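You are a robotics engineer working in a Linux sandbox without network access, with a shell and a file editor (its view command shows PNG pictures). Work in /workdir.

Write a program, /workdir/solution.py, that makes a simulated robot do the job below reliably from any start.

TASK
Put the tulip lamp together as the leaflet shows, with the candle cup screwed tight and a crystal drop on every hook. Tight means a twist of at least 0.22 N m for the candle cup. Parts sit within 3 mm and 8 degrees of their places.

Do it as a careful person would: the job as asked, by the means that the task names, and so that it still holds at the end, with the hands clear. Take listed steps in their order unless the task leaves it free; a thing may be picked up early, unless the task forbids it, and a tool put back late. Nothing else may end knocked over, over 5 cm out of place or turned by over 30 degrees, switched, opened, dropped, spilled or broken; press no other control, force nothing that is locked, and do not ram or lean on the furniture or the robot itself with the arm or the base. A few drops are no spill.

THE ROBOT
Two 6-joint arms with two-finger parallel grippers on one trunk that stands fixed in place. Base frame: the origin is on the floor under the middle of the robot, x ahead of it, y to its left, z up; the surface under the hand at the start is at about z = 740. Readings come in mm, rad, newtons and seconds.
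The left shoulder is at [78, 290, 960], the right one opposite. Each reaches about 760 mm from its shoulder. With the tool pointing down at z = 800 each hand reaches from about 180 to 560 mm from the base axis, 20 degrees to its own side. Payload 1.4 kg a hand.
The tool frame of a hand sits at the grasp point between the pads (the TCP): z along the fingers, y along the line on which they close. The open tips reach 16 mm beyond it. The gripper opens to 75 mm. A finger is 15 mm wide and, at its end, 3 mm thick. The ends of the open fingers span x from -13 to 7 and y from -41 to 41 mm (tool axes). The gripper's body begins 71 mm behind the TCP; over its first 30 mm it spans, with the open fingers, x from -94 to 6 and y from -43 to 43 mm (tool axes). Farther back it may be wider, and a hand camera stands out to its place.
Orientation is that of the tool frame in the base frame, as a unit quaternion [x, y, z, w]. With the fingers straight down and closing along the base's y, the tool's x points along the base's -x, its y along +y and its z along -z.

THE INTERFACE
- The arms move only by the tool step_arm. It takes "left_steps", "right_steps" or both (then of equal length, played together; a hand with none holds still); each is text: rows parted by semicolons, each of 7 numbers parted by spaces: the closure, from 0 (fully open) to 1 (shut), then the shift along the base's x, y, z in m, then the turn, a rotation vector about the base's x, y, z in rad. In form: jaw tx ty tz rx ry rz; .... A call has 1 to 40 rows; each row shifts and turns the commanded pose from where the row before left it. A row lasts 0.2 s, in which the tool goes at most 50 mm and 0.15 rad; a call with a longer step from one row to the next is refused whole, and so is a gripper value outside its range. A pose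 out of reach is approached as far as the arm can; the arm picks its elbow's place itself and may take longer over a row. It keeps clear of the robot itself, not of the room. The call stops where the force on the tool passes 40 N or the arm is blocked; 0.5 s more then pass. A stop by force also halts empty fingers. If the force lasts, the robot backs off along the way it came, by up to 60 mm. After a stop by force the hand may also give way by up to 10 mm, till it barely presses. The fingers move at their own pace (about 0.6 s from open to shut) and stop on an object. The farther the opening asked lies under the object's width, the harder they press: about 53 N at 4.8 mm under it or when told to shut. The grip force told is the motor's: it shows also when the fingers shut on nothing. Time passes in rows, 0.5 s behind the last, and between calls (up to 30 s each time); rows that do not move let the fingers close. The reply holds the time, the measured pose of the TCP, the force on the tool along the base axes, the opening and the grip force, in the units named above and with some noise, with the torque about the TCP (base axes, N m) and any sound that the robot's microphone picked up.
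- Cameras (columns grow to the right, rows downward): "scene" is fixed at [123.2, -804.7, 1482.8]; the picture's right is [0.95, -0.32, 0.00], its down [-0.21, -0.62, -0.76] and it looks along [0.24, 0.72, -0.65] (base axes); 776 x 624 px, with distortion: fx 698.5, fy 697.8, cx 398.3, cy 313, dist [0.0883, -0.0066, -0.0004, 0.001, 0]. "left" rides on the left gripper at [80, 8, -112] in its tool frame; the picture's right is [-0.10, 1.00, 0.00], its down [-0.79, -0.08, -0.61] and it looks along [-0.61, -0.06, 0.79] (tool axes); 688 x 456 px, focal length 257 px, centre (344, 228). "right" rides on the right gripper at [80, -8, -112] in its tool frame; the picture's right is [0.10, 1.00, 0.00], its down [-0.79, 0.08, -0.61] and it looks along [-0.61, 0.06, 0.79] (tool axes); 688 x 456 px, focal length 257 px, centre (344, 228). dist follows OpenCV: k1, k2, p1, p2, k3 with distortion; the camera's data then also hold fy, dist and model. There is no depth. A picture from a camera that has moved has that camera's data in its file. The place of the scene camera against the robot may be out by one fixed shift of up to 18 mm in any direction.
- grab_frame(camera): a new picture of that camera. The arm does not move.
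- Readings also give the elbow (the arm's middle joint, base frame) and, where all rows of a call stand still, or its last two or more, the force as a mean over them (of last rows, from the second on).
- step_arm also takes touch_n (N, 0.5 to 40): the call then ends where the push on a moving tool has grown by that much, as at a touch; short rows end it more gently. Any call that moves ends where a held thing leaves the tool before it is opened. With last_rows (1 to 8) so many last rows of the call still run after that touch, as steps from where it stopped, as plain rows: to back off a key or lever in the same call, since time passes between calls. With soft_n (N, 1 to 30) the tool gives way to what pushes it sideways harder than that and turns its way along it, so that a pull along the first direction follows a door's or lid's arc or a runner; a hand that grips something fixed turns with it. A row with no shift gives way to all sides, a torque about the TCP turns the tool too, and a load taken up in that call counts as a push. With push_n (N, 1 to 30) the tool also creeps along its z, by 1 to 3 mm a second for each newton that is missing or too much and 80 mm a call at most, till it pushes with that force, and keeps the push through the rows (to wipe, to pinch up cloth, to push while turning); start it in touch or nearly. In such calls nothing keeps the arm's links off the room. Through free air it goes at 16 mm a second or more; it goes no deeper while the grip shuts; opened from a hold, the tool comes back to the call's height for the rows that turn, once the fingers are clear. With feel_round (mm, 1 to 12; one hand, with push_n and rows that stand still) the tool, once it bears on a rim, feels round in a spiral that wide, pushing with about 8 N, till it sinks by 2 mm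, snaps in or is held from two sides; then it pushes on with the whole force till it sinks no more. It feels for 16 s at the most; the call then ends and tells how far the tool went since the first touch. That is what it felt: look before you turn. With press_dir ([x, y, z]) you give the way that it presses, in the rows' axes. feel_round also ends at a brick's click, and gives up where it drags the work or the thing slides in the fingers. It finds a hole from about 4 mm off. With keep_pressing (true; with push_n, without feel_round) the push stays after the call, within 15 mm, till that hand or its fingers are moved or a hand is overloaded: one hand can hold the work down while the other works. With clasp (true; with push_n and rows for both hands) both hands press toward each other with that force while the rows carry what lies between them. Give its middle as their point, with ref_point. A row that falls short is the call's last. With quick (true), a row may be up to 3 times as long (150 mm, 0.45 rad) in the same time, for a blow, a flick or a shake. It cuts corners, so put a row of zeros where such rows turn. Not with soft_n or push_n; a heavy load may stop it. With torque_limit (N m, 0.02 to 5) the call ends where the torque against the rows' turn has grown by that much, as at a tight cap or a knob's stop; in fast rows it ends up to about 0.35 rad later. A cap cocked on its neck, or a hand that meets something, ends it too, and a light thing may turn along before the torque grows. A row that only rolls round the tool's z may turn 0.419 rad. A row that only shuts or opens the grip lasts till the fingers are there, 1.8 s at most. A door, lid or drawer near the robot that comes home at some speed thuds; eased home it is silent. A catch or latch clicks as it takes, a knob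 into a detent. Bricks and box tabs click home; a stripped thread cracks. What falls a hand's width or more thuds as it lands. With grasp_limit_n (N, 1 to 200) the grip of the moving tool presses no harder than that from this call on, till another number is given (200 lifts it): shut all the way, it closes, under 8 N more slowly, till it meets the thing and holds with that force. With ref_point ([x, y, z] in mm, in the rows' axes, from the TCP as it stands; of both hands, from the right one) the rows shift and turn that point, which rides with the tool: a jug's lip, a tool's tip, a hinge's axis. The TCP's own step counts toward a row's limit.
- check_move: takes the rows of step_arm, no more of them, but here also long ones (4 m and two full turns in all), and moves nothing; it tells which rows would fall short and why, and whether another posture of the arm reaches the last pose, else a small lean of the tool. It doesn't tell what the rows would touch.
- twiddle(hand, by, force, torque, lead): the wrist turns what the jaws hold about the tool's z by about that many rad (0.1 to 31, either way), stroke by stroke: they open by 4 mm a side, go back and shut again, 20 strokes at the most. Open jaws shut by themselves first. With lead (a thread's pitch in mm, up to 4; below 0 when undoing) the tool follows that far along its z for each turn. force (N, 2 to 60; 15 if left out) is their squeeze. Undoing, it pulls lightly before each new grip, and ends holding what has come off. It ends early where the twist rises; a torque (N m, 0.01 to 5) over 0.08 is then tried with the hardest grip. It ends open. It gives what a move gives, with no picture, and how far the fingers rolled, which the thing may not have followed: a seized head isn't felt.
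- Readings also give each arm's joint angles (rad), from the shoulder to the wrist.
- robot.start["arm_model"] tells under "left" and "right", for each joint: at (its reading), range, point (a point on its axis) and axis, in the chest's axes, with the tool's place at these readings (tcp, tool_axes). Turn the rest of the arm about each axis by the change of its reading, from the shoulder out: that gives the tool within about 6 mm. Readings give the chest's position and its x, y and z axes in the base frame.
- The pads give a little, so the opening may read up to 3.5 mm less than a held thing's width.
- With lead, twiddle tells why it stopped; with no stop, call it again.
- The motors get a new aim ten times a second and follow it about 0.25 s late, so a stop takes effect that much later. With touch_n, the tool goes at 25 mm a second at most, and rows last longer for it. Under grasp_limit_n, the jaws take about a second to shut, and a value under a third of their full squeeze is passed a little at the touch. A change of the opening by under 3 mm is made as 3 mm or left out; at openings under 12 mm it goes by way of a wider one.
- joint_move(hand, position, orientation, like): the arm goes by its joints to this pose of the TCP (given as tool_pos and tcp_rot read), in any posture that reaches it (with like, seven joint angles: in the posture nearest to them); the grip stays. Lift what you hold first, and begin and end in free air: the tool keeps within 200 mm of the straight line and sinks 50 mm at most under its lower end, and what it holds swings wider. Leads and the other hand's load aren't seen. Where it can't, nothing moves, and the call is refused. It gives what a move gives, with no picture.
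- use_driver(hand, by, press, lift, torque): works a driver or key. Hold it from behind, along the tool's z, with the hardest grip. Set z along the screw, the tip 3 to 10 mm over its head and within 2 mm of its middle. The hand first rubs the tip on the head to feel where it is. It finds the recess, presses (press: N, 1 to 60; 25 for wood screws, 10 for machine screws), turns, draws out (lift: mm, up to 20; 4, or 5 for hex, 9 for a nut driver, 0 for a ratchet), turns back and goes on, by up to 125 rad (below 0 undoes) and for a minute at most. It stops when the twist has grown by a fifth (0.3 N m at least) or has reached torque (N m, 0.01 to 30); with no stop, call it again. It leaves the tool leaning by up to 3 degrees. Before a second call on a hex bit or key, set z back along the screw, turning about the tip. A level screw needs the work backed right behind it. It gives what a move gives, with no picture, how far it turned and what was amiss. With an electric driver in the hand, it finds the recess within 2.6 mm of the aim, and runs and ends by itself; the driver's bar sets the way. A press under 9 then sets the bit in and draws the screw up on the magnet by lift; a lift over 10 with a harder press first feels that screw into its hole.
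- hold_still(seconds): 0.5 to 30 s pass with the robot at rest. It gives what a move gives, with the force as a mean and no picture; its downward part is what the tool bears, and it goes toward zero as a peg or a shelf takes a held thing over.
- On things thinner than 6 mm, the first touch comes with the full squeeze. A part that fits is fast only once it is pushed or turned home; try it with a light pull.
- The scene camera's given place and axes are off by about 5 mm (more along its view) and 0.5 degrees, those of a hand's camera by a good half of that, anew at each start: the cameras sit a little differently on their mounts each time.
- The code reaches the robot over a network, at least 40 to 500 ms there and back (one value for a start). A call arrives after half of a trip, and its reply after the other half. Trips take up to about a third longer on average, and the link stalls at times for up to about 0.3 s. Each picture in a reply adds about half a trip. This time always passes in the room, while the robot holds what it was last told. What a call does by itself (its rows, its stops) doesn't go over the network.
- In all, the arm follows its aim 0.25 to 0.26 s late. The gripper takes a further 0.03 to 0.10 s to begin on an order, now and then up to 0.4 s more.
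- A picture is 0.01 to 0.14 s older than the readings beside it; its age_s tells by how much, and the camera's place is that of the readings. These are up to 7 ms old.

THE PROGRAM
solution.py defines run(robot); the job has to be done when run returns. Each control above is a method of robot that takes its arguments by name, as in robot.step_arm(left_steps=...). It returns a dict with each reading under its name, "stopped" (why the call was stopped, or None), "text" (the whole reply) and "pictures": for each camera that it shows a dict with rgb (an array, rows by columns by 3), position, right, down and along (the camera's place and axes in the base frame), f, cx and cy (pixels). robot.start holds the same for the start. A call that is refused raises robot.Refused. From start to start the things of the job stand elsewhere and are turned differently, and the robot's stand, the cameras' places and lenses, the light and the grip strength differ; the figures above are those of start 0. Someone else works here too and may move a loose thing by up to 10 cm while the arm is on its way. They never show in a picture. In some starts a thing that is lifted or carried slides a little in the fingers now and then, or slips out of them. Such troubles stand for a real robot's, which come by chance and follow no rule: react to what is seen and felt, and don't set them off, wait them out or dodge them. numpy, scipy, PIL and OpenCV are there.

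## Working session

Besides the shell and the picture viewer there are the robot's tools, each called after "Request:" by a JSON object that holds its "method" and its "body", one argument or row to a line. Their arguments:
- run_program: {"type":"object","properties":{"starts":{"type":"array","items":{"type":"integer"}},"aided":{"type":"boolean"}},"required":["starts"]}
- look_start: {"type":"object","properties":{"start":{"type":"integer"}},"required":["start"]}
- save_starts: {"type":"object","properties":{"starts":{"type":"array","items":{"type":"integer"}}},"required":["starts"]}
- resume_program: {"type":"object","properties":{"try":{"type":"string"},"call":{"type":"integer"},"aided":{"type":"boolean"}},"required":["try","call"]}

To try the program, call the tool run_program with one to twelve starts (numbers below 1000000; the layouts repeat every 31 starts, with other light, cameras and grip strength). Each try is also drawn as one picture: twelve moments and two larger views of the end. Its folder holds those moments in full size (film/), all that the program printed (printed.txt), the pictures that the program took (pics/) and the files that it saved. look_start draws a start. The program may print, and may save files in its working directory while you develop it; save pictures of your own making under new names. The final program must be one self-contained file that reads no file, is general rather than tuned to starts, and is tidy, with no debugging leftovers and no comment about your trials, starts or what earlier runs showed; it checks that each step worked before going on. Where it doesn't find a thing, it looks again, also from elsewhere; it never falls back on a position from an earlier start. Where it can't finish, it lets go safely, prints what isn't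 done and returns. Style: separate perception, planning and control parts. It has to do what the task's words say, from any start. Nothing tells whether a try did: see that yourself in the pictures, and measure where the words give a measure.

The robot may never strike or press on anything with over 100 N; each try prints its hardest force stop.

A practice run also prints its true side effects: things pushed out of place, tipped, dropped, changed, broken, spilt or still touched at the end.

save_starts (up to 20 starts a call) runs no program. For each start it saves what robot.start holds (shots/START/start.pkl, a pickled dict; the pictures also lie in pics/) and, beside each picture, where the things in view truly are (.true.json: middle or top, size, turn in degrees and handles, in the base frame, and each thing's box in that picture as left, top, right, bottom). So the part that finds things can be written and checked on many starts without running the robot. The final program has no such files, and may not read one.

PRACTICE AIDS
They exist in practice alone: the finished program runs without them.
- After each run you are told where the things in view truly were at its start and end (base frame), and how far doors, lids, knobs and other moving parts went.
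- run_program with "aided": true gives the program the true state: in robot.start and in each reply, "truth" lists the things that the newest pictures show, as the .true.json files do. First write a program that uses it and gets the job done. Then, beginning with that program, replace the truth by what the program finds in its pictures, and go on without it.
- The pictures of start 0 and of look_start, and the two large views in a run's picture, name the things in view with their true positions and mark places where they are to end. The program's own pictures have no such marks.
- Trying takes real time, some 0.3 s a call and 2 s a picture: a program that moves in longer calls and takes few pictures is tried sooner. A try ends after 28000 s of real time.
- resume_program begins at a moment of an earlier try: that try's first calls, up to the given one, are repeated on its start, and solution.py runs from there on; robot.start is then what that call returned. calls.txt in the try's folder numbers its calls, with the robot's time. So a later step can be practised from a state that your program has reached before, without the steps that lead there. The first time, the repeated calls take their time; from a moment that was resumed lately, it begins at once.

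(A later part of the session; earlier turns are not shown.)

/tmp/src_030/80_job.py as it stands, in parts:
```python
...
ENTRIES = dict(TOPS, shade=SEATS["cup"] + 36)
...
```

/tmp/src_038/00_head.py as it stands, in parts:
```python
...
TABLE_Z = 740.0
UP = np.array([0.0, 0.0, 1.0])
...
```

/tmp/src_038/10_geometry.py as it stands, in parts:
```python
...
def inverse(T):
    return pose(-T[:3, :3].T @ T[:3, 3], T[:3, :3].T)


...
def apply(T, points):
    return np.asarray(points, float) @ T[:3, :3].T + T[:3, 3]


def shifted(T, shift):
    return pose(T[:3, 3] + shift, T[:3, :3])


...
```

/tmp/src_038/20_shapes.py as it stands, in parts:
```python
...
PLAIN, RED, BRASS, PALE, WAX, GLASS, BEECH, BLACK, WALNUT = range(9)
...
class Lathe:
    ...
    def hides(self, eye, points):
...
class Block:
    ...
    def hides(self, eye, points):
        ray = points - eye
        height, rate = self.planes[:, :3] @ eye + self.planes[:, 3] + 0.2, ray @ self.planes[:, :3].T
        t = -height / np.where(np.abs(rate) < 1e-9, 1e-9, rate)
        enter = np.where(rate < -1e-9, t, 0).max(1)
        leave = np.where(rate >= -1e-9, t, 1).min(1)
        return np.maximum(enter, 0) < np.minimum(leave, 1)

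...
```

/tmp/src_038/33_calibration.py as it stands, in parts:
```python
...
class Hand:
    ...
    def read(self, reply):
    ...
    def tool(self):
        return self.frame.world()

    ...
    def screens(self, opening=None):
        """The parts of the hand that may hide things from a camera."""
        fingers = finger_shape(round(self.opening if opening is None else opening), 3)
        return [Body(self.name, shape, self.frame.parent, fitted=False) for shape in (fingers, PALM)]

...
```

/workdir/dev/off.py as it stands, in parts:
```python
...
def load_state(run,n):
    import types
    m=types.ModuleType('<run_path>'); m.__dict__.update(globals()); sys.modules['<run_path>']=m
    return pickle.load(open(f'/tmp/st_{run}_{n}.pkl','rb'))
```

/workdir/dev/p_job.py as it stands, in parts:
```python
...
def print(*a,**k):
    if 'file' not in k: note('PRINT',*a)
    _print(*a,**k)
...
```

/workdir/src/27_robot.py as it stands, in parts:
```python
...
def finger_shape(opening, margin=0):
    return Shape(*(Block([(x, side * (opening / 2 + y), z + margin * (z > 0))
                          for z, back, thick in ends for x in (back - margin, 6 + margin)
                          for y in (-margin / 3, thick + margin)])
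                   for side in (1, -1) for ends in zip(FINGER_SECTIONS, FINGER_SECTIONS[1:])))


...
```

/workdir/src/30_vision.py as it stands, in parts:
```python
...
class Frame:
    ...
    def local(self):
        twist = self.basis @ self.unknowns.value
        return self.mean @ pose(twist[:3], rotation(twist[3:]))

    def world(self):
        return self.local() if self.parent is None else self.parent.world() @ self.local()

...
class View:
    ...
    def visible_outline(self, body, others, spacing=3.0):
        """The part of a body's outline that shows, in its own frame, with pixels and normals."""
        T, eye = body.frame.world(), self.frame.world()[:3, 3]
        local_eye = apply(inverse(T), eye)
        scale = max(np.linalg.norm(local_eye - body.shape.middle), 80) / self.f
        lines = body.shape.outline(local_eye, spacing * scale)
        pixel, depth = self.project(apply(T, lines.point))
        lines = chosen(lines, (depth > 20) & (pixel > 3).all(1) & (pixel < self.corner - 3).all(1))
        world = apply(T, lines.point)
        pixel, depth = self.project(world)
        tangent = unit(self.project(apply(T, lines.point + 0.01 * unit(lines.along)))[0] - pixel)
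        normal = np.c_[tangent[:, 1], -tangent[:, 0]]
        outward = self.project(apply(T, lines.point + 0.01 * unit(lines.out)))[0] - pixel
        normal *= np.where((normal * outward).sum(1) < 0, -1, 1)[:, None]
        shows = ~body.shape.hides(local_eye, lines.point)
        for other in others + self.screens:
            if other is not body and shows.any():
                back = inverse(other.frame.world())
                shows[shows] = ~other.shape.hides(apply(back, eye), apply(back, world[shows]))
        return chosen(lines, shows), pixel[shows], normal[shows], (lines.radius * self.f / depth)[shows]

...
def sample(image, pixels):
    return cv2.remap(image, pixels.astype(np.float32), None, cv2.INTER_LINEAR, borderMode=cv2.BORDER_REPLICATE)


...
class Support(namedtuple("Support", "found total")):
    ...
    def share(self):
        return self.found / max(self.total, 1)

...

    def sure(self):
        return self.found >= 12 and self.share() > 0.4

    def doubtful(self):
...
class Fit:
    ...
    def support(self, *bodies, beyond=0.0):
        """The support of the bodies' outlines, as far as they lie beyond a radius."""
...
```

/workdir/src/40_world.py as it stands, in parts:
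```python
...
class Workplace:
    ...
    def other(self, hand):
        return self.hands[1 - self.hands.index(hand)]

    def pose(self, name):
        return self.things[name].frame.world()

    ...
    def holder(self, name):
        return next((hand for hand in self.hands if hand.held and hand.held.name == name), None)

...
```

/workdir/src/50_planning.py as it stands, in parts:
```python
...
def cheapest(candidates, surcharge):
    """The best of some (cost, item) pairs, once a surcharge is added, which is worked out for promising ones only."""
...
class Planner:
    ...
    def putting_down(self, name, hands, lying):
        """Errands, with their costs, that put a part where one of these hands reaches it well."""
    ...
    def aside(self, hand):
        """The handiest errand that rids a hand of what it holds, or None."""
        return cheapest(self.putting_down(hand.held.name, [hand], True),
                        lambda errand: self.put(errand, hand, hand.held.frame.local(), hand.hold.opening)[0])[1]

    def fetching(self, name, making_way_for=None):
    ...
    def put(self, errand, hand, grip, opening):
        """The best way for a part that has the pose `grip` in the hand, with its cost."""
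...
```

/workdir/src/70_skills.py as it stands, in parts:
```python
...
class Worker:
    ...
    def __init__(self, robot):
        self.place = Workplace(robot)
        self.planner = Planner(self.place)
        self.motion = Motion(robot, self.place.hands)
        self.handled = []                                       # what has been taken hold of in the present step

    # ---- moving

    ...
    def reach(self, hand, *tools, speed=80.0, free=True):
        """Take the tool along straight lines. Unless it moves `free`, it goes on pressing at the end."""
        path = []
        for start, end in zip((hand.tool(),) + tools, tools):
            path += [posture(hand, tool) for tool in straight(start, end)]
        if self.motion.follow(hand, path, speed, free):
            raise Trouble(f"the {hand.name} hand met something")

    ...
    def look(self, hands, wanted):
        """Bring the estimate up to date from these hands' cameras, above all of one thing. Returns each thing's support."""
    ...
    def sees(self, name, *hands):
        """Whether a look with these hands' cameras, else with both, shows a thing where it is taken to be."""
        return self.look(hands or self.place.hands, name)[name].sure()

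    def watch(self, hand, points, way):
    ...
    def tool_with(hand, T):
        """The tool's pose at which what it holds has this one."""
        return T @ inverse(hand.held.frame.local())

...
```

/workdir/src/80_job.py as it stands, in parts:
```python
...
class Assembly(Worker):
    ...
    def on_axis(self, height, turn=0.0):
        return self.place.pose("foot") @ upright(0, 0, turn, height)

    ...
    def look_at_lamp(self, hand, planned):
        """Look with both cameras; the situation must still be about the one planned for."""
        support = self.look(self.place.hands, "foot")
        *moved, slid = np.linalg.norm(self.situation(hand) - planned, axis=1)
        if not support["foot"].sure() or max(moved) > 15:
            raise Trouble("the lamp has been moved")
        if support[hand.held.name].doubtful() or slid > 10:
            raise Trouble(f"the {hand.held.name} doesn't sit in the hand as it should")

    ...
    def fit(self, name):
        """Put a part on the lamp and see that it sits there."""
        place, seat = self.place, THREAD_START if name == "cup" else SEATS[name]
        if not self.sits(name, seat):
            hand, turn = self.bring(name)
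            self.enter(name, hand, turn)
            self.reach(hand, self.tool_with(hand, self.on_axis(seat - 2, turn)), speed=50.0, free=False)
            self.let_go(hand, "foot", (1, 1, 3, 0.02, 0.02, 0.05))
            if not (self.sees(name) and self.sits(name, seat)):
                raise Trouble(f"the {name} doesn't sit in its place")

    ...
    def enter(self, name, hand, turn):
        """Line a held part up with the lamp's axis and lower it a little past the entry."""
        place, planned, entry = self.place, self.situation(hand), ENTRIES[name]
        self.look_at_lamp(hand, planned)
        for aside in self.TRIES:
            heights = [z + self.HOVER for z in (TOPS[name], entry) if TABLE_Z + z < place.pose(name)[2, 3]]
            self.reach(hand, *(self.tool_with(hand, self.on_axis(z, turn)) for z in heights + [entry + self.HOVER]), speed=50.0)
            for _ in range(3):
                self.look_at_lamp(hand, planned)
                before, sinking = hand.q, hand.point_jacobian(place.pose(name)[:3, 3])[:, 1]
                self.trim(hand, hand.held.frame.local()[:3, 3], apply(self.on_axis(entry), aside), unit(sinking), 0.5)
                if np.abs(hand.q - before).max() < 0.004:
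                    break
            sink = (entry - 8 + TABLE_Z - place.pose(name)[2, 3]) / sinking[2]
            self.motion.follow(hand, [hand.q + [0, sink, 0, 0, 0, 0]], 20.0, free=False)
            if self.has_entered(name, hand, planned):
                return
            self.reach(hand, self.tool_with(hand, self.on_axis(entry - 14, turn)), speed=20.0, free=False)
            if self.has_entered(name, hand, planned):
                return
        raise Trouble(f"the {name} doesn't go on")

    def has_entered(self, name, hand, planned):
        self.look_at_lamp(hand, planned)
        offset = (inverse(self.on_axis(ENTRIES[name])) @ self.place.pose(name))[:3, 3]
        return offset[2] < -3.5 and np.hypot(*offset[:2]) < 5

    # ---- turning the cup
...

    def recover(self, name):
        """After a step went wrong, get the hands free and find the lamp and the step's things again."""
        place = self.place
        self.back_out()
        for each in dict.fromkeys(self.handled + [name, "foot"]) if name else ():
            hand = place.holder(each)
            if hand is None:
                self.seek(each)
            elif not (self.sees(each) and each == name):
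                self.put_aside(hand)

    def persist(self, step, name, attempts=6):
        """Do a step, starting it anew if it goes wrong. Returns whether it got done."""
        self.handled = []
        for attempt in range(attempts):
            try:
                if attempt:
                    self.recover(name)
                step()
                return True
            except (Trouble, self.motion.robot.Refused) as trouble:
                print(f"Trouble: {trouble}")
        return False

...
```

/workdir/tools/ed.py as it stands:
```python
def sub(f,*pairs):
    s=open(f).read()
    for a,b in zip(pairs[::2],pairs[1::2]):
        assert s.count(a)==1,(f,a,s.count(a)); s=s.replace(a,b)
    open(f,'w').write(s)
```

```bash
cd /workdir; cat src/35_search.py; grep -n -B2 -A12 "TRUNK" src/27_robot.py; sed -n '/^class Hand/,$p' src/33_calibration.py
```

```text
# ======================================================================
# Perception: searching the table for a kind of thing
# ======================================================================

# The main material, how far inside and outside of the silhouette to test it, the turn after
# which the thing looks the same, and the step in which turns are tried.
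Looks = namedtuple("Looks", "material depth period step")
LOOKS = {
    "foot": Looks(RED, 9.0, 0, 0),
    "shade": Looks(RED, 7.0, 0, 0),
    "dish": Looks(BRASS, 7.0, 0, 0),
    "rack": Looks(BEECH, 11.0, 180 * DEG, 10 * DEG),
    "leaflet": Looks(PALE, 18.0, 360 * DEG, 7.5 * DEG),
    "stem": Looks(RED, 5.0, 0, 0),
    "cup": Looks(BRASS, 5.0, 0, 0),
    "block": Looks(BEECH, 7.0, 90 * DEG, 15 * DEG),
    "candle": Looks(WAX, 4.5, 0, 0),
}
DROP_LOOKS = Looks(GLASS, 4.0, 0, 0)
ELEVATION_STEP = 8 * DEG


def looks_of(kind, tilt):
    looks = LOOKS.get(kind, DROP_LOOKS)
    return looks._replace(period=360 * DEG, step=12 * DEG) if tilt % 180 else looks


@lru_cache(maxsize=None)
def silhouette_taps(kind, tilt, elevation, bearing):
    """Pairs of points just inside and outside the silhouette, for an eye toward +x."""
    shape, looks, T = SHAPES[kind], looks_of(kind, tilt), upright(0, 0, -bearing, 0) @ resting(kind, tilt)
    eye = shape.middle + (350 + shape.size) * np.array([np.cos(elevation), 0, np.sin(elevation)]) @ T[:3, :3]
    lines = shape.outline(eye, shape.size / 10)
    lines = chosen(lines, (lines.inner != PLAIN) & (lines.radius == 0))
    across = unit(np.cross(lines.along, lines.point - eye))
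    inner, outer = (np.r_[lines.point - side * across, lines.point + side * across] for side in (looks.depth, -looks.depth))
    good = shape.hides(eye, 3 * inner - 2 * eye) & ~shape.hides(eye, 3 * outer - 2 * eye)
    good = np.flatnonzero(good)[::max(good.sum() // 40, 1)]
    return tuple(apply(T, points[good]).astype(np.float32) for points in (inner, outer))


class Grid:
    """Places on the table at which things are looked for."""

    def __init__(self, low, high, spacing=6.0, z=TABLE_Z):
        self.spacing = spacing
        x, y = np.meshgrid(*(np.arange(a, b, spacing) for a, b in zip(low, high)), indexing="ij")
        self.shape = x.shape
        self.points = np.c_[x.ravel(), y.ravel(), np.full(x.size, z)]

    def widened(self, scores, radius):
        """The best score within a radius of each place."""
        size = 2 * int(radius / self.spacing) + 1
        disc = cv2.getStructuringElement(cv2.MORPH_ELLIPSE, (size, size))
        return cv2.dilate(scores.reshape(self.shape), disc).ravel()

    def distances(self, point):
        return np.hypot(*(self.points[:, :2] - point[:2]).T)


class TableTop:
    """The extent of the table: the hull of the places where the pictures show its wood."""

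    def __init__(self, views):
        self.grid = Grid((120, -760), (1120, 760), 8.0)
        votes = np.zeros(self.grid.shape)
        for view in views:
            pixels, depth = view.project(self.grid.points.reshape(self.grid.shape + (3,)))
            in_sight = (depth > 50) & (pixels > 0).all(2) & (pixels < view.corner).all(2)
            votes += in_sight * (sample(view.maps[WALNUT], pixels) - 0.7 * sample(view.maps[PALE], pixels))
        wood = cv2.morphologyEx(np.uint8(votes > 0.8), cv2.MORPH_OPEN, np.ones((5, 5)))
        patches = cv2.findContours(wood, cv2.RETR_EXTERNAL, cv2.CHAIN_APPROX_SIMPLE)[0]
        if not patches:
            raise Trouble("the table isn't in sight")
        corners = max(patches, key=cv2.contourArea)[:, 0, ::-1] * self.grid.spacing + self.grid.points[0, :2]
        self.sides = ConvexHull(corners).equations

    def margin(self, points):
        """How far points lie within the table's edge."""
        return -(np.asarray(points)[..., :2] @ self.sides[:, :2].T + self.sides[:, 2]).max(-1)


def unexplained(view, material, others):
    """A material's map without what the hands and the other things put into it."""
    image = view.maps[material].copy()
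    for body in list(others) + view.screens:
        for piece in body.shape.pieces * (body.name not in ("rack", "block")):
            pixels, depth = view.project(apply(body.frame.world(), piece.cloud(12.0)))
            if (depth > 20).sum() > 2:
                cv2.fillConvexPoly(image, cv2.convexHull(np.int32(pixels[depth > 20])), 0)
    return image


def material_at(view, image, places, toward, taps):
    """A material's map at these taps, for a thing at each place that faces `toward`."""
    camera = inverse(view.frame.world())
    axes = np.stack([toward, np.cross(UP, toward), np.broadcast_to(UP, toward.shape)], axis=1) @ camera[:3, :3].T
    local = apply(camera, places).astype(np.float32)[:, None] + taps @ axes.astype(np.float32)
    pixels = view.f * local[..., :2] / np.maximum(local[..., 2:], 1) + (view.centre - 0.5).astype(np.float32)
    return cv2.remap(image, pixels, None, cv2.INTER_LINEAR, borderMode=cv2.BORDER_CONSTANT)


def score_places(view, kind, tilt, grid, free, others):
    """How well a thing resting at each place would explain the picture, and its best turn there."""
    looks, middles = looks_of(kind, tilt), grid.points + apply(resting(kind, tilt), SHAPES[kind].middle) * UP
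    image = unexplained(view, looks.material, others) if tilt else view.maps[looks.material]
    sight = view.frame.world()[:3, 3] - middles
    toward = unit(sight * (1, 1, 0))
    bins = np.round(np.arcsin(unit(sight)[:, 2]) / ELEVATION_STEP).astype(int)
    pixel, depth = view.project(middles)
    border = SHAPES[kind].size * view.f / np.maximum(depth, 1)[:, None] / 2
    bins[~free | (depth < 90) | (pixel < -border).any(1) | (pixel > view.corner + border).any(1)] = 0
    scores, yaws = np.zeros(len(sight), np.float32), np.zeros(len(sight))
    bearings = np.arange(0, looks.period - 1e-6, looks.step) if looks.period else [0.0]
    for elevation, bearing in product(np.unique(bins[bins > 0]), bearings):
        k = np.flatnonzero(bins == elevation)
        if kind == "leaflet":                                   # it faces the robot
            k = k[toward[k] @ level(bearing) > np.cos(40 * DEG)]
        if not len(k):
            continue
        inner, outer = silhouette_taps(kind, tilt, elevation * ELEVATION_STEP, bearing)
        k = k[material_at(view, image, grid.points[k], toward[k], inner[::5]).mean(1) > 0.25]
        if len(k):
            inside, outside = (material_at(view, image, grid.points[k], toward[k], taps) for taps in (inner, outer))
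            score = (inside - outside).mean(1)
            better = score > scores[k]
            scores[k[better]] = score[better]
            yaws[k[better]] = np.arctan2(toward[k[better], 1], toward[k[better], 0]) - bearing
    return scores, yaws


def footprint_gaps(grid, kind, others):
    """For each place, how far a thing there would be from the other things."""
    radius = {"rack": 65.0, "leaflet": 60.0, "block": 30.0, "drop": 8.0}.get(kind) or SHAPES[kind].pieces[0].r.max()
    gaps = np.full(len(grid.points), np.inf)
    for body in others:
        local = apply(inverse(body.frame.world()), grid.points + 5 * UP)
        gaps = np.minimum(gaps, body.shape.distance(local, within=radius) - radius)
    return gaps


Sighting = namedtuple("Sighting", "view pose score")


def find_on_table(views, kind, grid, table, others, doubt, tilt=0):
    """The sightings of a thing that agree best, in views whose cameras may be off by `doubt` mm."""
    gaps, height = footprint_gaps(grid, kind, others), grid.points[0, 2]
    free = (gaps > -8) & ((gaps < 0) | (height == TABLE_Z)) & (table.margin(grid.points) > (40 if kind == "leaflet" else -10))
    maps = [score_places(view, kind, tilt, grid, free, others) for view in views]
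    votes = sum(grid.widened(np.maximum(scores - 0.2, 0) ** 2, doubt) for scores, _ in maps)
    near = grid.distances(grid.points[np.argmax(votes)]) <= doubt + grid.spacing
    sightings = []
    for view, (scores, yaws) in zip(views, maps):
        k = np.argmax(scores * near)
        if scores[k] > 0.3 and near[k]:
            sightings.append(Sighting(view, upright(*grid.points[k, :2], yaws[k], height), float(scores[k])))
    return sorted(sightings, key=lambda sighting: -sighting.score)
46-PALM = Shape(box((-94, -48, -101), (8, 48, -70)), box((-76, -33, -200), (-10, 33, -101)))
47-STALK = Shape(box((-10, -14, -126), (80, 14, -110)), box((66, -23, -134), (100, 23, -100)))
48:TRUNK = [Shape(box((-150, -430, 805), (170, 430, 850)), spacing=25.0),
49-         Shape(box((-110, -90, 850), (20, 90, 1600)), spacing=40.0),
50-         Shape(box((10, 250, 850), (110, 350, 990)), spacing=25.0),
51-         Shape(box((10, -350, 850), (110, -250, 990)), spacing=25.0)]
52:TRUNK_SCREENS = [(shape, pose((8, 0, 6))) for shape in TRUNK]  # what it may hide from a camera, with a margin
53-
54-
55-class Kinematics:
56-    """One arm as its readings describe it: a swivel, three parallel hinges, a yaw and a roll."""
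57-
58-    def __init__(self, model, chest):
59-        self.range = np.array(model["range"])[JOINTS]
60-        self.rest = np.array(model["at"])[JOINTS]
61-        self.points = np.array(model["point"])[JOINTS] + chest
62-        self.axes = unit(np.array(model["axis"])[JOINTS])
63-        self.tool = pose(np.array(model["tcp"]) + chest, nearest_rotation(np.transpose(model["tool_axes"])))
64-        self.start_tool = self.tool
class Hand:
    """What is known of one arm now: its readings, its true pose and what it holds."""

    PLAY = np.array([0.6, 0.6, 0.6, 0.0025, 0.0025, 0.0025])    # what the calibration leaves open

    def __init__(self, name, start):
        self.name = name
        self.side = 1 if name == "left" else -1
        self.kinematics = Kinematics(start["arm_model"][name], np.array(start["chest position"]))
        self.calibration = Calibration(self.kinematics, start["pictures"][name])
        self.frame = Frame(np.eye(4))
        self.held = self.hold = None
        self.q = self.opening = None
        self.read(start)

    def read(self, reply):
        angles, position, quaternion, elbow, self.opening = (
            reply[f"{self.name}_{key}"] for key in ("joint angles", "tool_pos", "tcp_rot", "elbow", "opening"))
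        q = self.kinematics.posture(angles, position, quaternion, elbow)
        kept = 0.0 if self.q is None else np.exp(-np.abs(q - self.q).max() / 0.5)
        play = np.eye(4) if self.q is None else blend(np.eye(4), self.frame.parent.local(), kept)
        self.q = q
        self.frame.parent = Frame(play, self.PLAY, ToolFrame(self.calibration, q))

    def grips(self):
        """Whether the fingers stand as they should on the part that they were last sent to."""
        return max(self.hold.width - 5, 0.4) < self.opening < self.hold.width + 3

    def tool(self):
        return self.frame.world()

    def tool_at(self, q):
        return self.calibration.true_tool(q) @ self.frame.parent.local()

    def posture_for(self, T):
        return self.calibration.reading_for(T @ inverse(self.frame.parent.local()))

    def point_jacobian(self, point):
        """How each joint moves a point that rides with the tool."""
        _, points, axes = self.kinematics.chain(self.calibration.true_joints(self.q))
        return np.cross(axes, point - points).T

    def base(self):
        return self.kinematics.points[0]

    def screens(self, opening=None):
        """The parts of the hand that may hide things from a camera."""
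        fingers = finger_shape(round(self.opening if opening is None else opening), 3)
        return [Body(self.name, shape, self.frame.parent, fitted=False) for shape in (fingers, PALM)]

    def link_screens(self):
        solids = self.kinematics.link_solids(self.calibration.true_joints(self.q)) + [(STALK, self.tool())]
        return [Body(self.name, shape, Frame(T), fitted=False) for shape, T in solids]
```

```bash
cd /workdir; cat > /tmp/e.py <<'EOF'
import sys; sys.path.insert(0,'tools')
from ed import sub
sub('src/30_vision.py', '''            if other is not body and shows.any():
                back = inverse(other.frame.world())
                shows[shows] = ~other.shape.hides(apply(back, eye), apply(back, world[shows]))
''','''            tested, back = shows & (other is not body), inverse(other.frame.world())
            if other.name == "trunk" and tested.any():          # its place is known roughly, but it is grey all over
                tested &= sample(self.maps[GLASS], pixel[None])[0] > 0.5
            if tested.any():
                shows[tested] = ~other.shape.hides(apply(back, eye), apply(back, world[tested]))
''','''    def sure(self):
        return self.found >= 12 and self.share() > 0.4
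''','''    def sure(self, share=0.4):
        return self.found >= 12 and self.share() > share
''')
sub('src/33_calibration.py' if 'def screens' in open('src/33_calibration.py').read() else 'src/27_robot.py','''    def screens(self, opening=None):''','''    def screens(self):''',
'''        fingers = finger_shape(round(self.opening if opening is None else opening), 3)
''','''        fingers = finger_shape(round(self.opening), 3)
''')
sub('src/70_skills.py','''        self.handled = []                                       # what has been taken hold of in the present step
''','''        self.handled = []                                       # what has been taken hold of in the present step
        self.evidence = 0.4                                     # the share of an outline that has to show
''','''        return self.look(hands or self.place.hands, name)[name].sure()
''','''        return self.look(hands or self.place.hands, name)[name].sure(self.evidence)
''')
sub('src/80_job.py','''        if not support["foot"].sure() or max(moved) > 15:''','''        if not support["foot"].sure(self.evidence) or max(moved) > 15:''',
'''            self.reach(hand, self.tool_with(hand, self.on_axis(seat - 2, turn)), speed=50.0, free=False)
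''','''            for depth in (2, 14):                               # the arm is soft: against friction it has to aim lower
                self.reach(hand, self.tool_with(hand, self.on_axis(seat - depth, turn)), speed=50.0, free=False)
                if place.pose(name)[2, 3] < TABLE_Z + seat + 6:
                    break
''',
'''            sink = (entry - 8 + TABLE_Z - place.pose(name)[2, 3]) / sinking[2]
''','''            grip, sink = hand.held.frame.local(), (entry - 8 + TABLE_Z - place.pose(name)[2, 3]) / sinking[2]
''',
'''20.0, free=False)
            if self.has_entered(name, hand, planned):
                return
            self.reach(hand, self.tool_with(hand, self.on_axis(entry - 14, turn)), speed=20.0, free=False)
            if self.has_entered(name, hand, planned):
''','''20.0, free=False)
            if self.has_entered(name, hand, planned, grip):
                return
            self.reach(hand, self.tool_with(hand, self.on_axis(entry - 14, turn)), speed=20.0, free=False)
            if self.has_entered(name, hand, planned, grip):
''',
'''    def has_entered(self, name, hand, planned):
        self.look_at_lamp(hand, planned)
        offset = (inverse(self.on_axis(ENTRIES[name])) @ self.place.pose(name))[:3, 3]
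        return offset[2] < -3.5 and np.hypot(*offset[:2]) < 5
''','''    def has_entered(self, name, hand, planned, grip):
        """Whether a part is past the entry. The socket hides the candle's end, so its depth is told by the hand's way."""
        self.look_at_lamp(hand, planned)
        entry = inverse(self.on_axis(ENTRIES[name]))
        seen, felt = ((entry @ T)[:3, 3] for T in (self.place.pose(name), hand.tool() @ grip))
        return (felt if name == "candle" else seen)[2] < -3.5 and np.hypot(*seen[:2]) < 5
''',
'''    def recover(self, name):
        """After a step went wrong, get the hands free and find the lamp and the step's things again."""
''','''    def recover(self, name, keep_hold):
        """After a step went wrong, get the hands free and find the lamp and the step's things again."""
''',
'''            elif not (self.sees(each) and each == name):''','''            elif not (self.sees(each) and each == name and keep_hold):''',
'''attempts=6):''','''attempts=8):''',
'''            try:
                if attempt:
                    self.recover(name)
''','''            self.evidence = max(0.4 - 0.05 * attempt, 0.28)
            try:
                if attempt:
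                    self.recover(name, keep_hold=attempt % 3 > 0)
''')
sub('src/50_planning.py','''        return cheapest(self.putting_down(hand.held.name, [hand], True),
                        lambda errand: self.put(errand, hand, hand.held.frame.local(), hand.hold.opening)[0])[1]
''','''        errands = [(cost + 2 * gap, errand._replace(ways=[way._replace(goal=shifted(way.goal, gap * UP)) for way in errand.ways]))
                   for cost, errand in self.putting_down(hand.held.name, [hand], True) for gap in (0, 8, 16)]
        return cheapest(errands, lambda errand: self.put(errand, hand, hand.held.frame.local(), hand.hold.opening)[0])[1]
''','''        """The handiest errand that rids a hand of what it holds, or None."""''','''        """The handiest errand that rids a hand of what it holds, if need be a little above the table, or None."""''')
EOF
python3 /tmp/e.py; sed -i 's/2 \* gap, errand/2 * short, errand/; s/shifted(way.goal, gap \* UP)/shifted(way.goal, short * UP)/; s/for gap in (0, 8, 16)\]/for short in (0, 8, 16)]/' src/50_planning.py; grep -n "short" src/50_planning.py; cat dev/p_job.py; cat dev/trace.py; ./mk.sh; cat > /tmp/c.py <<'EOF'
exec(open('/workdir/dev/off.py').read())
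A,V=load_state('042_start167',905); P=A.place; h=P.holder('candle')
import time; t=time.time(); e=A.planner.aside(h); print(e.ways[0].goal.round(1), time.time()-t)
EOF
python3 /tmp/c.py
```

```text
247:    """The tool backed off, and tilted outward if the arm is too short for that."""
258:    """The tool moved toward the arm's base, if the arm is too short for it as it is."""
332:        errands = [(cost + 2 * short, errand._replace(ways=[way._replace(goal=shifted(way.goal, short * UP)) for way in errand.ways]))
333:                   for cost, errand in self.putting_down(hand.held.name, [hand], True) for short in (0, 8, 16)]
_print=print
def print(*a,**k):
    if 'file' not in k: note('PRINT',*a)
    _print(*a,**k)
def run(robot):
    global REC
    first=0
    if RESUME: A=restore(robot,RESUME); first=int(RESUME.split('snap_s')[1].split('_')[0])
    else: REC=robot=Recorder(robot); A=Assembly(robot)
    try:
        for words,step,name in A.steps():
            k=5 if 'screw' in words else 6+len(A.place.carried_by('dish')) if 'drop' in words else [None,'foot','stem','dish','cup',*'1234567','candle','shade'].index(name)
            if k<first: continue
            if k>0: snapshot(A,'s%d'%k)
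            if k==STOP: return
            if not A.persist(step,name): print('Not done:',words); break
        else: print('The lamp is together.')
        A.persist(A.leave,None,2)
    except Exception: note(traceback.format_exc()); _print('CRASH')
# ---- tracing (dev only) ----
import traceback
_depth=[0]
def _fmt(x):
    if isinstance(x,Hand): return x.name[0].upper()
    if isinstance(x,np.ndarray) and x.shape==(4,4): return 'T%s'%x[:3,3].round(1)
    if isinstance(x,np.ndarray): return str((x*1000).round(0) if x.shape==(6,) and np.abs(x).max()<0.05 else x.round(2)) if x.size<8 else 'arr'
    if isinstance(x,Pick): return 'Pick(%s,tilt%.0f,az%.0f)'%(x.hand.name,180-lean(x.tool)/DEG,heading(x.hold.tool[:,2])/DEG)
    if isinstance(x,Hold): return 'Hold'
    if isinstance(x,Errand): return x.name
    if isinstance(x,Way): return 'Way%.1f'%x.cost
    if isinstance(x,float): return '%.2f'%x
    if isinstance(x,(list,tuple)): return '[..%d]'%len(x)
    return '' if callable(x) else str(x)[:60]
def _trace(cls,name,after=None):
    f=getattr(cls,name)
    def g(self,*a,**k):
        if after is None: note(' '*_depth[0]+name,*[_fmt(x) for x in a])
        _depth[0]+=1
        try: r=f(self,*a,**k)
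        except Trouble as e: note(' '*_depth[0]+'!!',name,e); raise
        finally: _depth[0]-=1
        if after: note(' '*_depth[0]+name,after(self,r,*a,**k))
        return r
    setattr(cls,name,g)
def _rel(W,name):
    T=inverse(W.pose('foot'))@W.pose(name); d=W.pose(name)[:3,3]-W.pose('foot')[:3,3]
    if 'drop' in name:
        e=apply(inverse(W.pose('dish'))@W.pose(name),EYE_HEIGHT*UP); r=np.hypot(*e[:2]); c=apply(W.pose(name),37*UP)-W.pose('foot')[:3,3]
        return '%s eye r%.1f side%.1f z%.1f lean%.1f c%s z%.1f'%(name,r,r*wrap(heading(e),np.pi/3),e[2],lean(T)/DEG,c[:2],d[2])
    return '%s%s lean%.1f'%(name,d.round(1),lean(T)/DEG)
_TN={'lamp foot':'foot','lamp stem':'stem','drip dish':'dish','crystal drop':'drop','stub candle':'candle','tulip shade':'shade','candle cup':'cup'}
def _truth(W,name):
    t=REC.truth or []; t=t.get('things',t) if isinstance(t,dict) else t
    F=[x for x in t if x['name']=='lamp foot']; P=[x for x in t if _TN.get(x['name'])==kind_of(name)]
    if not F or not P: return ''
    p=min(P,key=lambda x:np.linalg.norm(np.array(x['centre'])-apply(W.pose(name),W.things[name].shape.middle)))
    return ' TRUE c%s z%s t%s ft%s'%(np.array(p['centre'][:2])-F[0]['centre'][:2],p['foot_top_z'][0]-740,p['tilt'],F[0]['tilt'])
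def _look(self,r,hands,wanted):
    W=self.place; held=[h.held.name for h in W.hands if h.held]
    s=''.join(_fmt(h) for h in hands)+' '+' '.join('%s%s:%d/%d'%(k[:2],k[5:] if 'drop' in k else '',100*v.share(),v.total) for k,v in r.items() if v.total>9 and (k in held or v.share()<0.33 or v.total>150 or k=='hooks'))
    if 'foot' not in W.things or 'dish' not in W.things: return s
    for n in held or (W.carried_by('foot')[-1:] if not W.carried_by('dish') or 'candle' in W.carried_by('foot') else [])+W.carried_by('dish')[-1:]: s+=' | '+_rel(W,n)+_truth(W,n)
    return s
def _follow(self,r,hand,path,*a,**k):
    d=difference(hand.kinematics.forward(hand.q),hand.kinematics.forward(path[-1])); D=self.drives[hand]
    return '%s miss%s q%s bias%s load%s F%s %s'%(_fmt(hand),d[:3].round(1),((path[-1]-hand.q)*1000).round().astype(int),(D.bias*1000).round().astype(int),(D.load_torques(hand.q)*100).round().astype(int)[1:5],np.round(self.reply[hand.name+'_wrist_force']).astype(int),r or '')
for _n in ('survey','pick_up','approach','let_go','make_handy','set_down','watch','park','seek','put_aside','back_out','views_from'): _trace(Worker,_n)
for _n in list(vars(Assembly)):
    if callable(getattr(Assembly,_n)) and _n not in('on_axis','situation','has_entered','swing','grip_cup','look_at_lamp','sits','steps','persist') and not _n.startswith('_') and not isinstance(vars(Assembly)[_n],staticmethod): _trace(Assembly,_n)
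_trace(Worker,'look',_look); _trace(Motion,'follow',_follow)
_trace(Motion,'jaws',lambda s,r,h,*a,**k:'%s %s -> %.1f'%(_fmt(h),a,h.opening))
_trace(Worker,'trim',lambda s,r,h,p,t,w,tol,**k:'%s %.2f'%(_fmt(h),np.linalg.norm(np.cross(t-apply(h.tool(),p),w))))
_trace(Motion,'twist',lambda s,r,h:r); _trace(Planner,'turning',lambda s,r,w:r and (r[0].name,'tilt %.0f start %.0f stroke %.0f'%(180-lean(r[1].tool)/DEG,r[2]/DEG,r[3]/DEG)))
def _nudge(self,hand,change,f=Motion.nudge):
    q=hand.q; f(self,hand,change); note(' '*_depth[0]+'nudge',(change*1000).round(1)[3:5],((hand.q-q)*1000).round(1))
Motion.nudge=_nudge
_trace(Workplace,'search',lambda s,r,k,*a,**kw:'%s %s %s'%(k,r,s.pose(k)[:2,3].round() if r else ''))
_trace(Workplace,'relocate',lambda s,r,k,*a,**kw:'%s %s %s'%(k,r,s.pose(k)[:3,3].round()))
_trace(Workplace,'search_in_hand',lambda s,r,h,v,b:'INHAND %s %s %.2f'%(h.held.name,r,b.share()))
import types
def _mod():
    m=types.ModuleType(__name__); m.__dict__.update(globals()); sys.modules[__name__]=m
def restore(robot,path):
    global REC
    _mod(); A=pickle.load(open('/workdir/runs/'+path,'rb')); REC=Recorder(robot,int(path.split('_')[-1][:-4]))
    A.place.robot=A.motion.robot=REC; A.motion.reply=robot.start; return A
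def snapshot(A,tag):
    _mod()
    A.place.robot=A.motion.robot=None; r=A.motion.reply; A.motion.reply=None
    pickle.dump(A,open('snap_%s_%d.pkl'%(tag,REC.n),'wb')); A.place.robot=A.motion.robot=REC; A.motion.reply=r
Drive.push=0.0
def _refine(self,views,*a,f=Workplace.refine,**k):
    r=f(self,views,*a,**k); B=list(self.things.values()); fit=Fit(views,B); fit.match(2); out=[]
    for v in views:
        pts=[(m.body.name,fit.residuals(m)[2].astype(np.float32),(m.strength>0.3)&(np.abs(fit.residuals(m)[0])<1.2)) for m in fit.matches if m.view is v]
        out.append((getattr(v,'call',0),pts,{n:v.project(apply(b.frame.world(),b.shape.middle))[0] for n,b in self.things.items()}))
    pickle.dump(out,_OV); _OV.flush(); return r
_OV=open('overlays.pkl','wb')
Workplace.refine=_refine
def _view(self,*a,f=Workplace.view,**k):
    v=f(self,*a,**k); v.call=REC.n; return v
Workplace.view=_view
def _restore(robot,path,f=restore):
    A=f(robot,path)
    for n,b in A.place.things.items(): b.shape=SHAPES[kind_of(n)]
    return A
restore=_restore
def _restore2(robot,path,f=restore):
    A=f(robot,path)
    A.handled=[]
    for h in A.place.hands:
        k=h.kinematics
        if not hasattr(k,'spans'): k.spans=np.diff([*k.points[:4], k.wrist], axis=0) @ (1, 0, 1j)
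    return A
restore=_restore2
def _st(self,views,before,f=Workplace.search_turn):
    h=heading(self.pose('foot')[:,0]) if 'foot' in self.things else 0; r=f(self,views,before)
    if r: note(' '*_depth[0]+'RETURNED LAMP by %.0f'%(wrap(heading(self.pose('foot')[:,0])-h)/DEG))
    return r
Workplace.search_turn=_st
2952 solution.py
[[  0.    0.    1.  355. ]
 [  0.    1.    0.  -60. ]
 [ -1.    0.    0.  756.1]
 [  0.    0.    0.    1. ]] 0.7810399532318115
```

```bash
cd /workdir; grep -n "!!" runs/042_start185/log.txt | cut -c1-120; cat runs/042_start185/printed.txt; n=$(grep -n "!! approach" runs/042_start185/log.txt | head -1 | cut -d: -f1); sed -n $((n-12)),$((n+14))p runs/042_start185/log.txt | cut -c1-230
```

```text
244: 189   413s  136c    !! approach the drop 3 isn't where it was
245: 189   413s  136c   !! pick_up the drop 3 isn't where it was
246: 189   413s  136c  !! hang the drop 3 isn't where it was
657: 505  1124s  378c  !! fit the shade doesn't sit in its place
685: 520  1165s  394c     !! approach the shade isn't where it was
686: 520  1165s  394c    !! pick_up the shade isn't where it was
687: 520  1165s  394c   !! bring the shade isn't where it was
688: 520  1165s  394c  !! fit the shade isn't where it was
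Trouble: the drop 3 isn't where it was
Trouble: the shade doesn't sit in its place
Trouble: the shade isn't where it was
The lamp is together.
 184   388s  122c hang drop 3
 184   388s  122c  make_handy drop 3
 184   388s  133c  turn_lamp 0.00
 184   388s  133c  pick_up drop 3
 184   388s  135c   approach drop 3 Pick(right,tilt55,az0) [..1]
 185   406s  135c    jaws R (30,) -> 29.6
 186   409s  135c    follow R miss[1.4 1.4 0.5] q[ 4  0  2 -8 -6  3] bias[-1  1  4 -6 -5 -2] load[0 0 0 0] F[0 1 0] 
 187   409s  135c    look R fo:56/194 ra:33/927 dr1:19/137 dr2:31/154 dr3:41/164 dr4:29/116 dr5:30/118 ho:35/24 | cup[  0.2  -0.5 141.1] lean0.2 TRUE c[0. 0.] z140.0 t0 ft0
 188   413s  135c    follow R miss[ 1.1 -0.2 -0.2] q[ 2  3 -2 -6  2  5] bias[ 0  2  4 -8 -4 -1] load[0 0 0 0] F[ 0  0 -1] 
 189   413s  136c     search rack False 
 189   413s  136c     search candle False 
 189   413s  136c    look R fo:49/201 ra:45/978 ca:17/22 dr1:43/153 dr2:35/177 dr3:26/186 ho:28/23 | cup[  0.2  -0.5 141. ] lean0.2 TRUE c[0. 0.] z140.0 t0 ft0
 189   413s  136c    !! approach the drop 3 isn't where it was
 189   413s  136c   !! pick_up the drop 3 isn't where it was
 189   413s  136c  !! hang the drop 3 isn't where it was
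 189   413s  136c PRINT Trouble: the drop 3 isn't where it was
 189   413s  136c recover drop 3
 189   413s  136c  back_out
 190   415s  136c   jaws L (75,) -> 75.0
 191   416s  136c   jaws R (30,) -> 29.6
 192   419s  136c   follow R miss[ 0.2  0.2 -0.7] q[ 2  0  3 -8  3  7] bias[  0   2   5 -11  -3   2] load[0 0 0 0] F[ 0 -1  0] 
 192   419s  136c  seek drop 3
 192   419s  136c   park L
 193   422s  136c    follow L miss[-2.7  2.7 -0.5] q[-14  -2   4   3  -1 -20] bias[-6 -6 11 -5  0 -3] load[0 0 0 0] F[0 0 0] 
 194   427s  137c   follow R miss[0.5 0.4 1. ] q[ 4  1 -5  5  4  3] bias[ 2  3  3 -9 -2  3] load[0 0 0 0] F[-1  0 -1] 
 197   427s  140c    search drop 3 False 
 197   427s  140c   relocate drop 3 True [ 378. -397.  745.]
```

```bash
cd /workdir; n=$(grep -n "!! fit the shade doesn't sit" runs/042_start185/log.txt | head -1 | cut -d: -f1); sed -n $((n-22)),$((n+40))p runs/042_start185/log.txt | cut -c1-230
```

```text
 487  1105s  374c    search_in_hand INHAND shade False 0.37
 487  1105s  374c   look LR fo:69/1606 sh:37/406 di:73/1188 cu:56/182 dr1:76/231 dr4:74/165 dr5:83/266 ho:81/82 | shade[ -2.9   1.7 182.7] lean1.4 TRUE c[-3.  2.] z179.0 t3 ft0
 488  1107s  374c    nudge [-12.   0.] [ 1.5 -0.1  0.  -9.3 -0.9 -0.3]
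 489  1108s  374c    nudge [-2.6  2.8] [ 0.4  0.  -0.1 -0.8  0.   0.2]
 490  1110s  374c    nudge [-1.9  3.2] [ 1.4 -0.   0.2 -0.6  5.8  0. ]
 491  1111s  374c    nudge [-1.4 -0.8] [ 0.5  0.1 -0.2 -2.3 -0.2  0.4]
 491  1111s  374c   trim L 0.35
 493  1111s  375c    search_in_hand INHAND shade False 0.39
 493  1111s  375c   look LR fo:69/1604 sh:38/407 di:72/1173 cu:60/200 dr1:76/224 dr4:74/165 dr5:82/266 ho:78/82 | shade[  0.4   2.4 184.2] lean1.8 TRUE c[0. 1.] z181.0 t3 ft0
 494  1113s  375c    nudge [-4.4 -8. ] [-1.   0.3  0.1 -4.3 -8.1 -1.2]
 494  1113s  375c   trim L 0.35
 496  1113s  376c    search_in_hand INHAND shade False 0.40
 496  1113s  376c   look LR fo:69/1555 sh:40/409 di:72/1131 cu:60/201 dr1:75/207 dr4:73/165 dr5:80/266 ho:79/77 | shade[  0.8  -0.1 184.1] lean1.5 TRUE c[ 1. -1.] z181.0 t2 ft0
 496  1113s  376c   trim L 0.31
 497  1116s  376c   follow L miss[-1.1  0.7 -0.3] q[-1 -1  1  4 -2 -1] bias[  1 -19  22 -18   3   3] load[20 20  6 -3] F[ 0  0 -1] 
 499  1116s  377c    search_in_hand INHAND shade False 0.36
 499  1116s  377c   look LR fo:72/1554 sh:36/391 di:75/1190 dr1:84/230 dr4:72/165 dr5:81/262 ho:80/86 | shade[  1.5  -1.3 168.9] lean3.4 TRUE c[ 3. -2.] z163.0 t5 ft0
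 500  1120s  377c  follow L miss[-1.7  1.  -2.8] q[ 1  8 -2 13  2  0] bias[  1 -19  22 -18   3   3] load[20 22  7 -3] F[ 1 -2  1] 
 500  1120s  377c  let_go L foot [..6]
 501  1121s  377c   jaws L (26,) -> 26.0
 503  1124s  377c   follow L miss[-1.6  1.5  0.2] q[-3  2 -7 15 -3  2] bias[  1 -18  19 -12   3   3] load[0 0 0 0] F[0 0 0] 
 505  1124s  378c  look LR fo:65/1854 sh:50/377 di:72/1109 ca:3/11 dr1:74/209 dr4:76/165 dr5:84/258 ho:75/76 | candle[  0.8  -0.5 162.9] lean0.2 TRUE c[0. 0.] z163.0 t0 ft0 | drop 6 eye r57.7 side2.1 z-0.1 lean2.2 c[-7.5 57.3] z62
 505  1124s  378c  !! fit the shade doesn't sit in its place
 505  1124s  378c PRINT Trouble: the shade doesn't sit in its place
 505  1124s  378c recover shade
 505  1124s  378c  back_out
 506  1126s  378c   jaws L (26,) -> 26.0
 507  1127s  378c   jaws R (30,) -> 30.0
 507  1127s  378c  seek shade
 508  1134s  379c   follow L miss[-3.  -0.1 -5.6] q[ -4  10   8   1 -10  -8] bias[ -1 -15  22 -12   0   0] load[0 0 0 0] F[-2  0 -1] 
 509  1137s  379c   follow R miss[-0.1 -0.3  0.1] q[-2  2 -4  5 -4  0] bias[ 0  8 -2 -6  1 -3] load[0 0 0 0] F[-2  0  0] 
 512  1137s  385c    search foot True [390. 168.]
 512  1137s  385c   relocate foot True [390. 168. 740.]
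 512  1137s  385c    search shade False 
 512  1137s  385c   relocate shade True [392. 171. 902.]
 512  1137s  386c  seek foot
 513  1149s  387c   follow R miss[ 1.5 -0.4  0.2] q[-4  5 -9  7 -3 -2] bias[-1 10 -5 -4  0 -4] load[0 0 0 0] F[-1 -2 -1] 
 516  1149s  392c    search foot True [390. 168.]
 516  1149s  392c   relocate foot True [390. 168. 740.]
 516  1149s  392c fit shade
 516  1149s  392c  bring shade
 516  1149s  392c   make_handy shade
 516  1149s  393c   pick_up shade
 516  1149s  393c    approach shade Pick(left,tilt34,az-49) [..1]
 517  1157s  393c     jaws L (26,) -> 26.0
 517  1157s  394c     park R [..18]
 518  1161s  394c      follow R miss[-1.3  3.4 -1.6] q[  7 -10  15  -5  -5   7] bias[ 1  6  0 -5 -1 -2] load[0 0 0 0] F[ 1 -1  0] 
 519  1165s  394c     follow L miss[-2.9  0.4 -0.3] q[ 7 -1 -1 13  5  6] bias[  2 -15  22  -7   2   2] load[0 0 0 0] F[1 0 0] 
 520  1165s  394c      search foot False 
 520  1165s  394c     look L fo:54/754 sh:29/278 di:75/357 st:32/27 ho:75/40 | candle[  0.8  -0.5 162.6] lean0.1 TRUE c[0. 0.] z163.0 t0 ft0 | drop 6 eye r58.4 side1.9 z-1.0 lean2.2 c[-7.1 57.9] z61.0 TRUE c[-8. 57.] z62.0 t2 ft0
 520  1165s  394c     !! approach the shade isn't where it was
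 520  1165s  394c    !! pick_up the shade isn't where it was
 520  1165s  394c   !! bring the shade isn't where it was
 520  1165s  394c  !! fit the shade isn't where it was
 520  1165s  394c PRINT Trouble: the shade isn't where it was
 520  1165s  394c recover shade
 520  1165s  394c  back_out
 521  1166s  394c   jaws L (26,) -> 26.0
 522  1167s  394c   jaws R (30,) -> 30.0
 522  1167s  394c  seek shade
 523  1174s  396c   follow L miss[ 0.1  1.8 -2.2] q[-5 11 -8  9 -4 -9] bias[  0 -11  19  -4   0  -1] load[0 0 0 0] F[-3 -1 -1] 
 524  1179s  396c   follow R miss[ 2.7 -0.5  0.5] q[-6  1 -2 -3 -2 -7] bias[-1  6 -1 -6 -2 -4] load[0 0 0 0] F[0 0 0] 
 527  1179s  397c    search shade False 
```

```bash
cd /workdir; sed -i 's/TABLE_Z + seat + 6:/TABLE_Z + seat + 8:/' src/80_job.py; python3 dev/ov.py 042_start185 2.6 3 495,shade,115 496,shade,115 499,shade,115 504,shade,115 505,shade,115 520,shade,115
```

```text
(no output)
```

View /workdir/view/m.png

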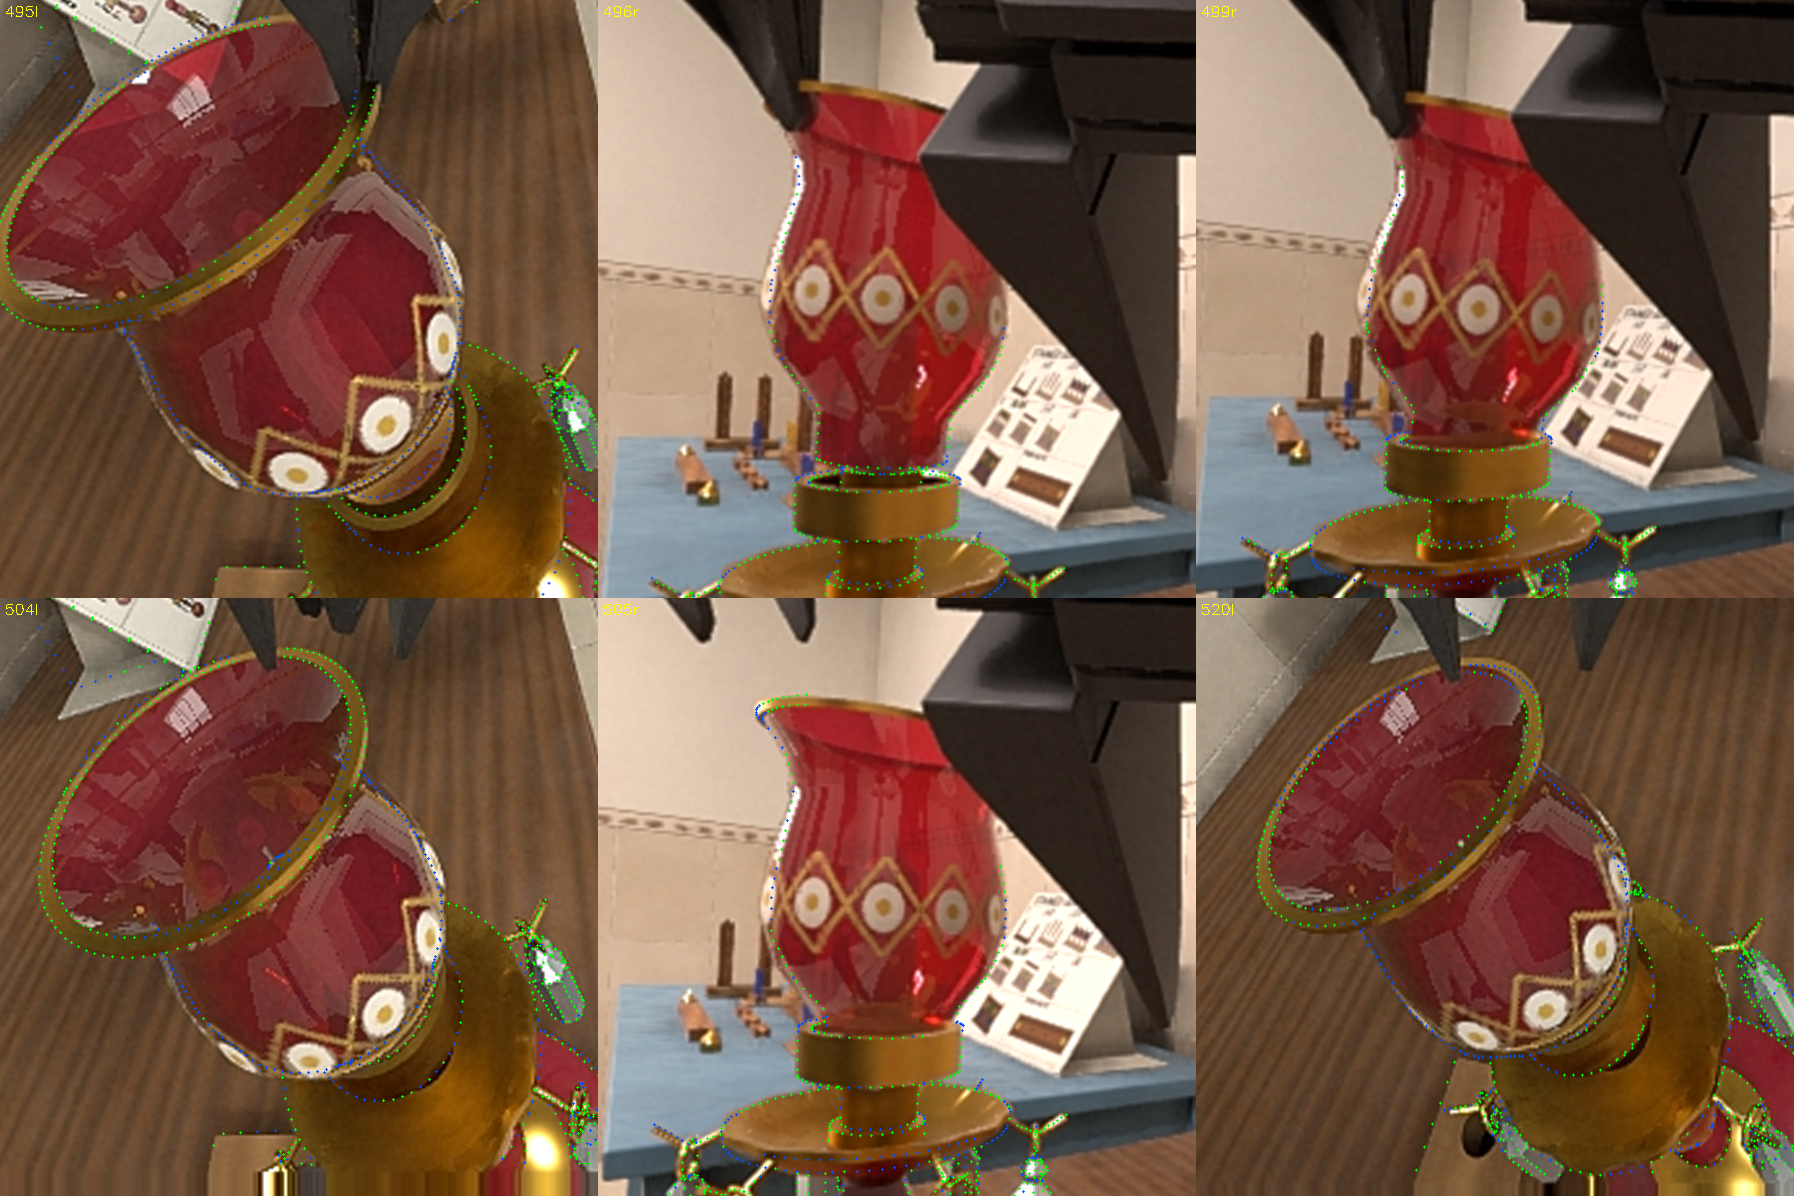

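```bash
cd /workdir; python3 - <<'EOF'
import json,glob
t=json.load(open(glob.glob('shots/0/pics/*scene.true.json')[0]))
t=t.get('things',t) if isinstance(t,dict) else t
for x in t:
    if x['name'] in('tulip shade','stub candle','drip dish','candle cup'): print(x)
EOF
for r in runs/04[012]_start*; do n=$(grep -A3 "let_go . foot" $r/log.txt >/dev/null; awk '/fit shade/{f=1} f&&/let_go/{g=1} g&&/look LR/{print $1; exit}' $r/log.txt); echo $(basename $r) $n; done > /tmp/shade_calls.txt; cat /tmp/shade_calls.txt | tr '\n' ';'
```

```text
{'name': 'drip dish', 'centre': [273.0, 32.0, 747.0], 'size': [142.0, 125.0, 14.0], 'yaw': 25.0, 'tilt': 0, 'foot_top_z': [740.0, 754.0], 'box': [278, 298, 360, 355]}
{'name': 'stub candle', 'centre': [252.0, 338.0, 780.0], 'size': [20.0, 20.0, 80.0], 'yaw': 146.0, 'tilt': 0, 'foot_top_z': [740.0, 820.0], 'box': [260, 189, 275, 232]}
{'name': 'tulip shade', 'centre': [543.0, 195.0, 801.0], 'size': [88.0, 84.0, 122.0], 'yaw': -86.0, 'tilt': 0, 'foot_top_z': [740.0, 862.0], 'box': [419, 173, 468, 250]}
{'name': 'candle cup', 'centre': [420.0, 181.0, 760.0], 'size': [55.0, 55.0, 41.0], 'yaw': -102.0, 'tilt': 0, 'foot_top_z': [740.0, 781.0]}
040_start131 697;040_start138 451;040_start140 448;040_start141 523;040_start142 510;040_start144 471;040_start145;040_start146 456;041_start147;041_start149 465;041_start150 510;041_start151 433;041_start152 453;041_start153 493;041_start154;041_start176 457;042_start155 478;042_start160 481;042_start162 468;042_start163 462;042_start167;042_start168;042_start174 517;042_start178;042_start179 485;042_start185 484;
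```

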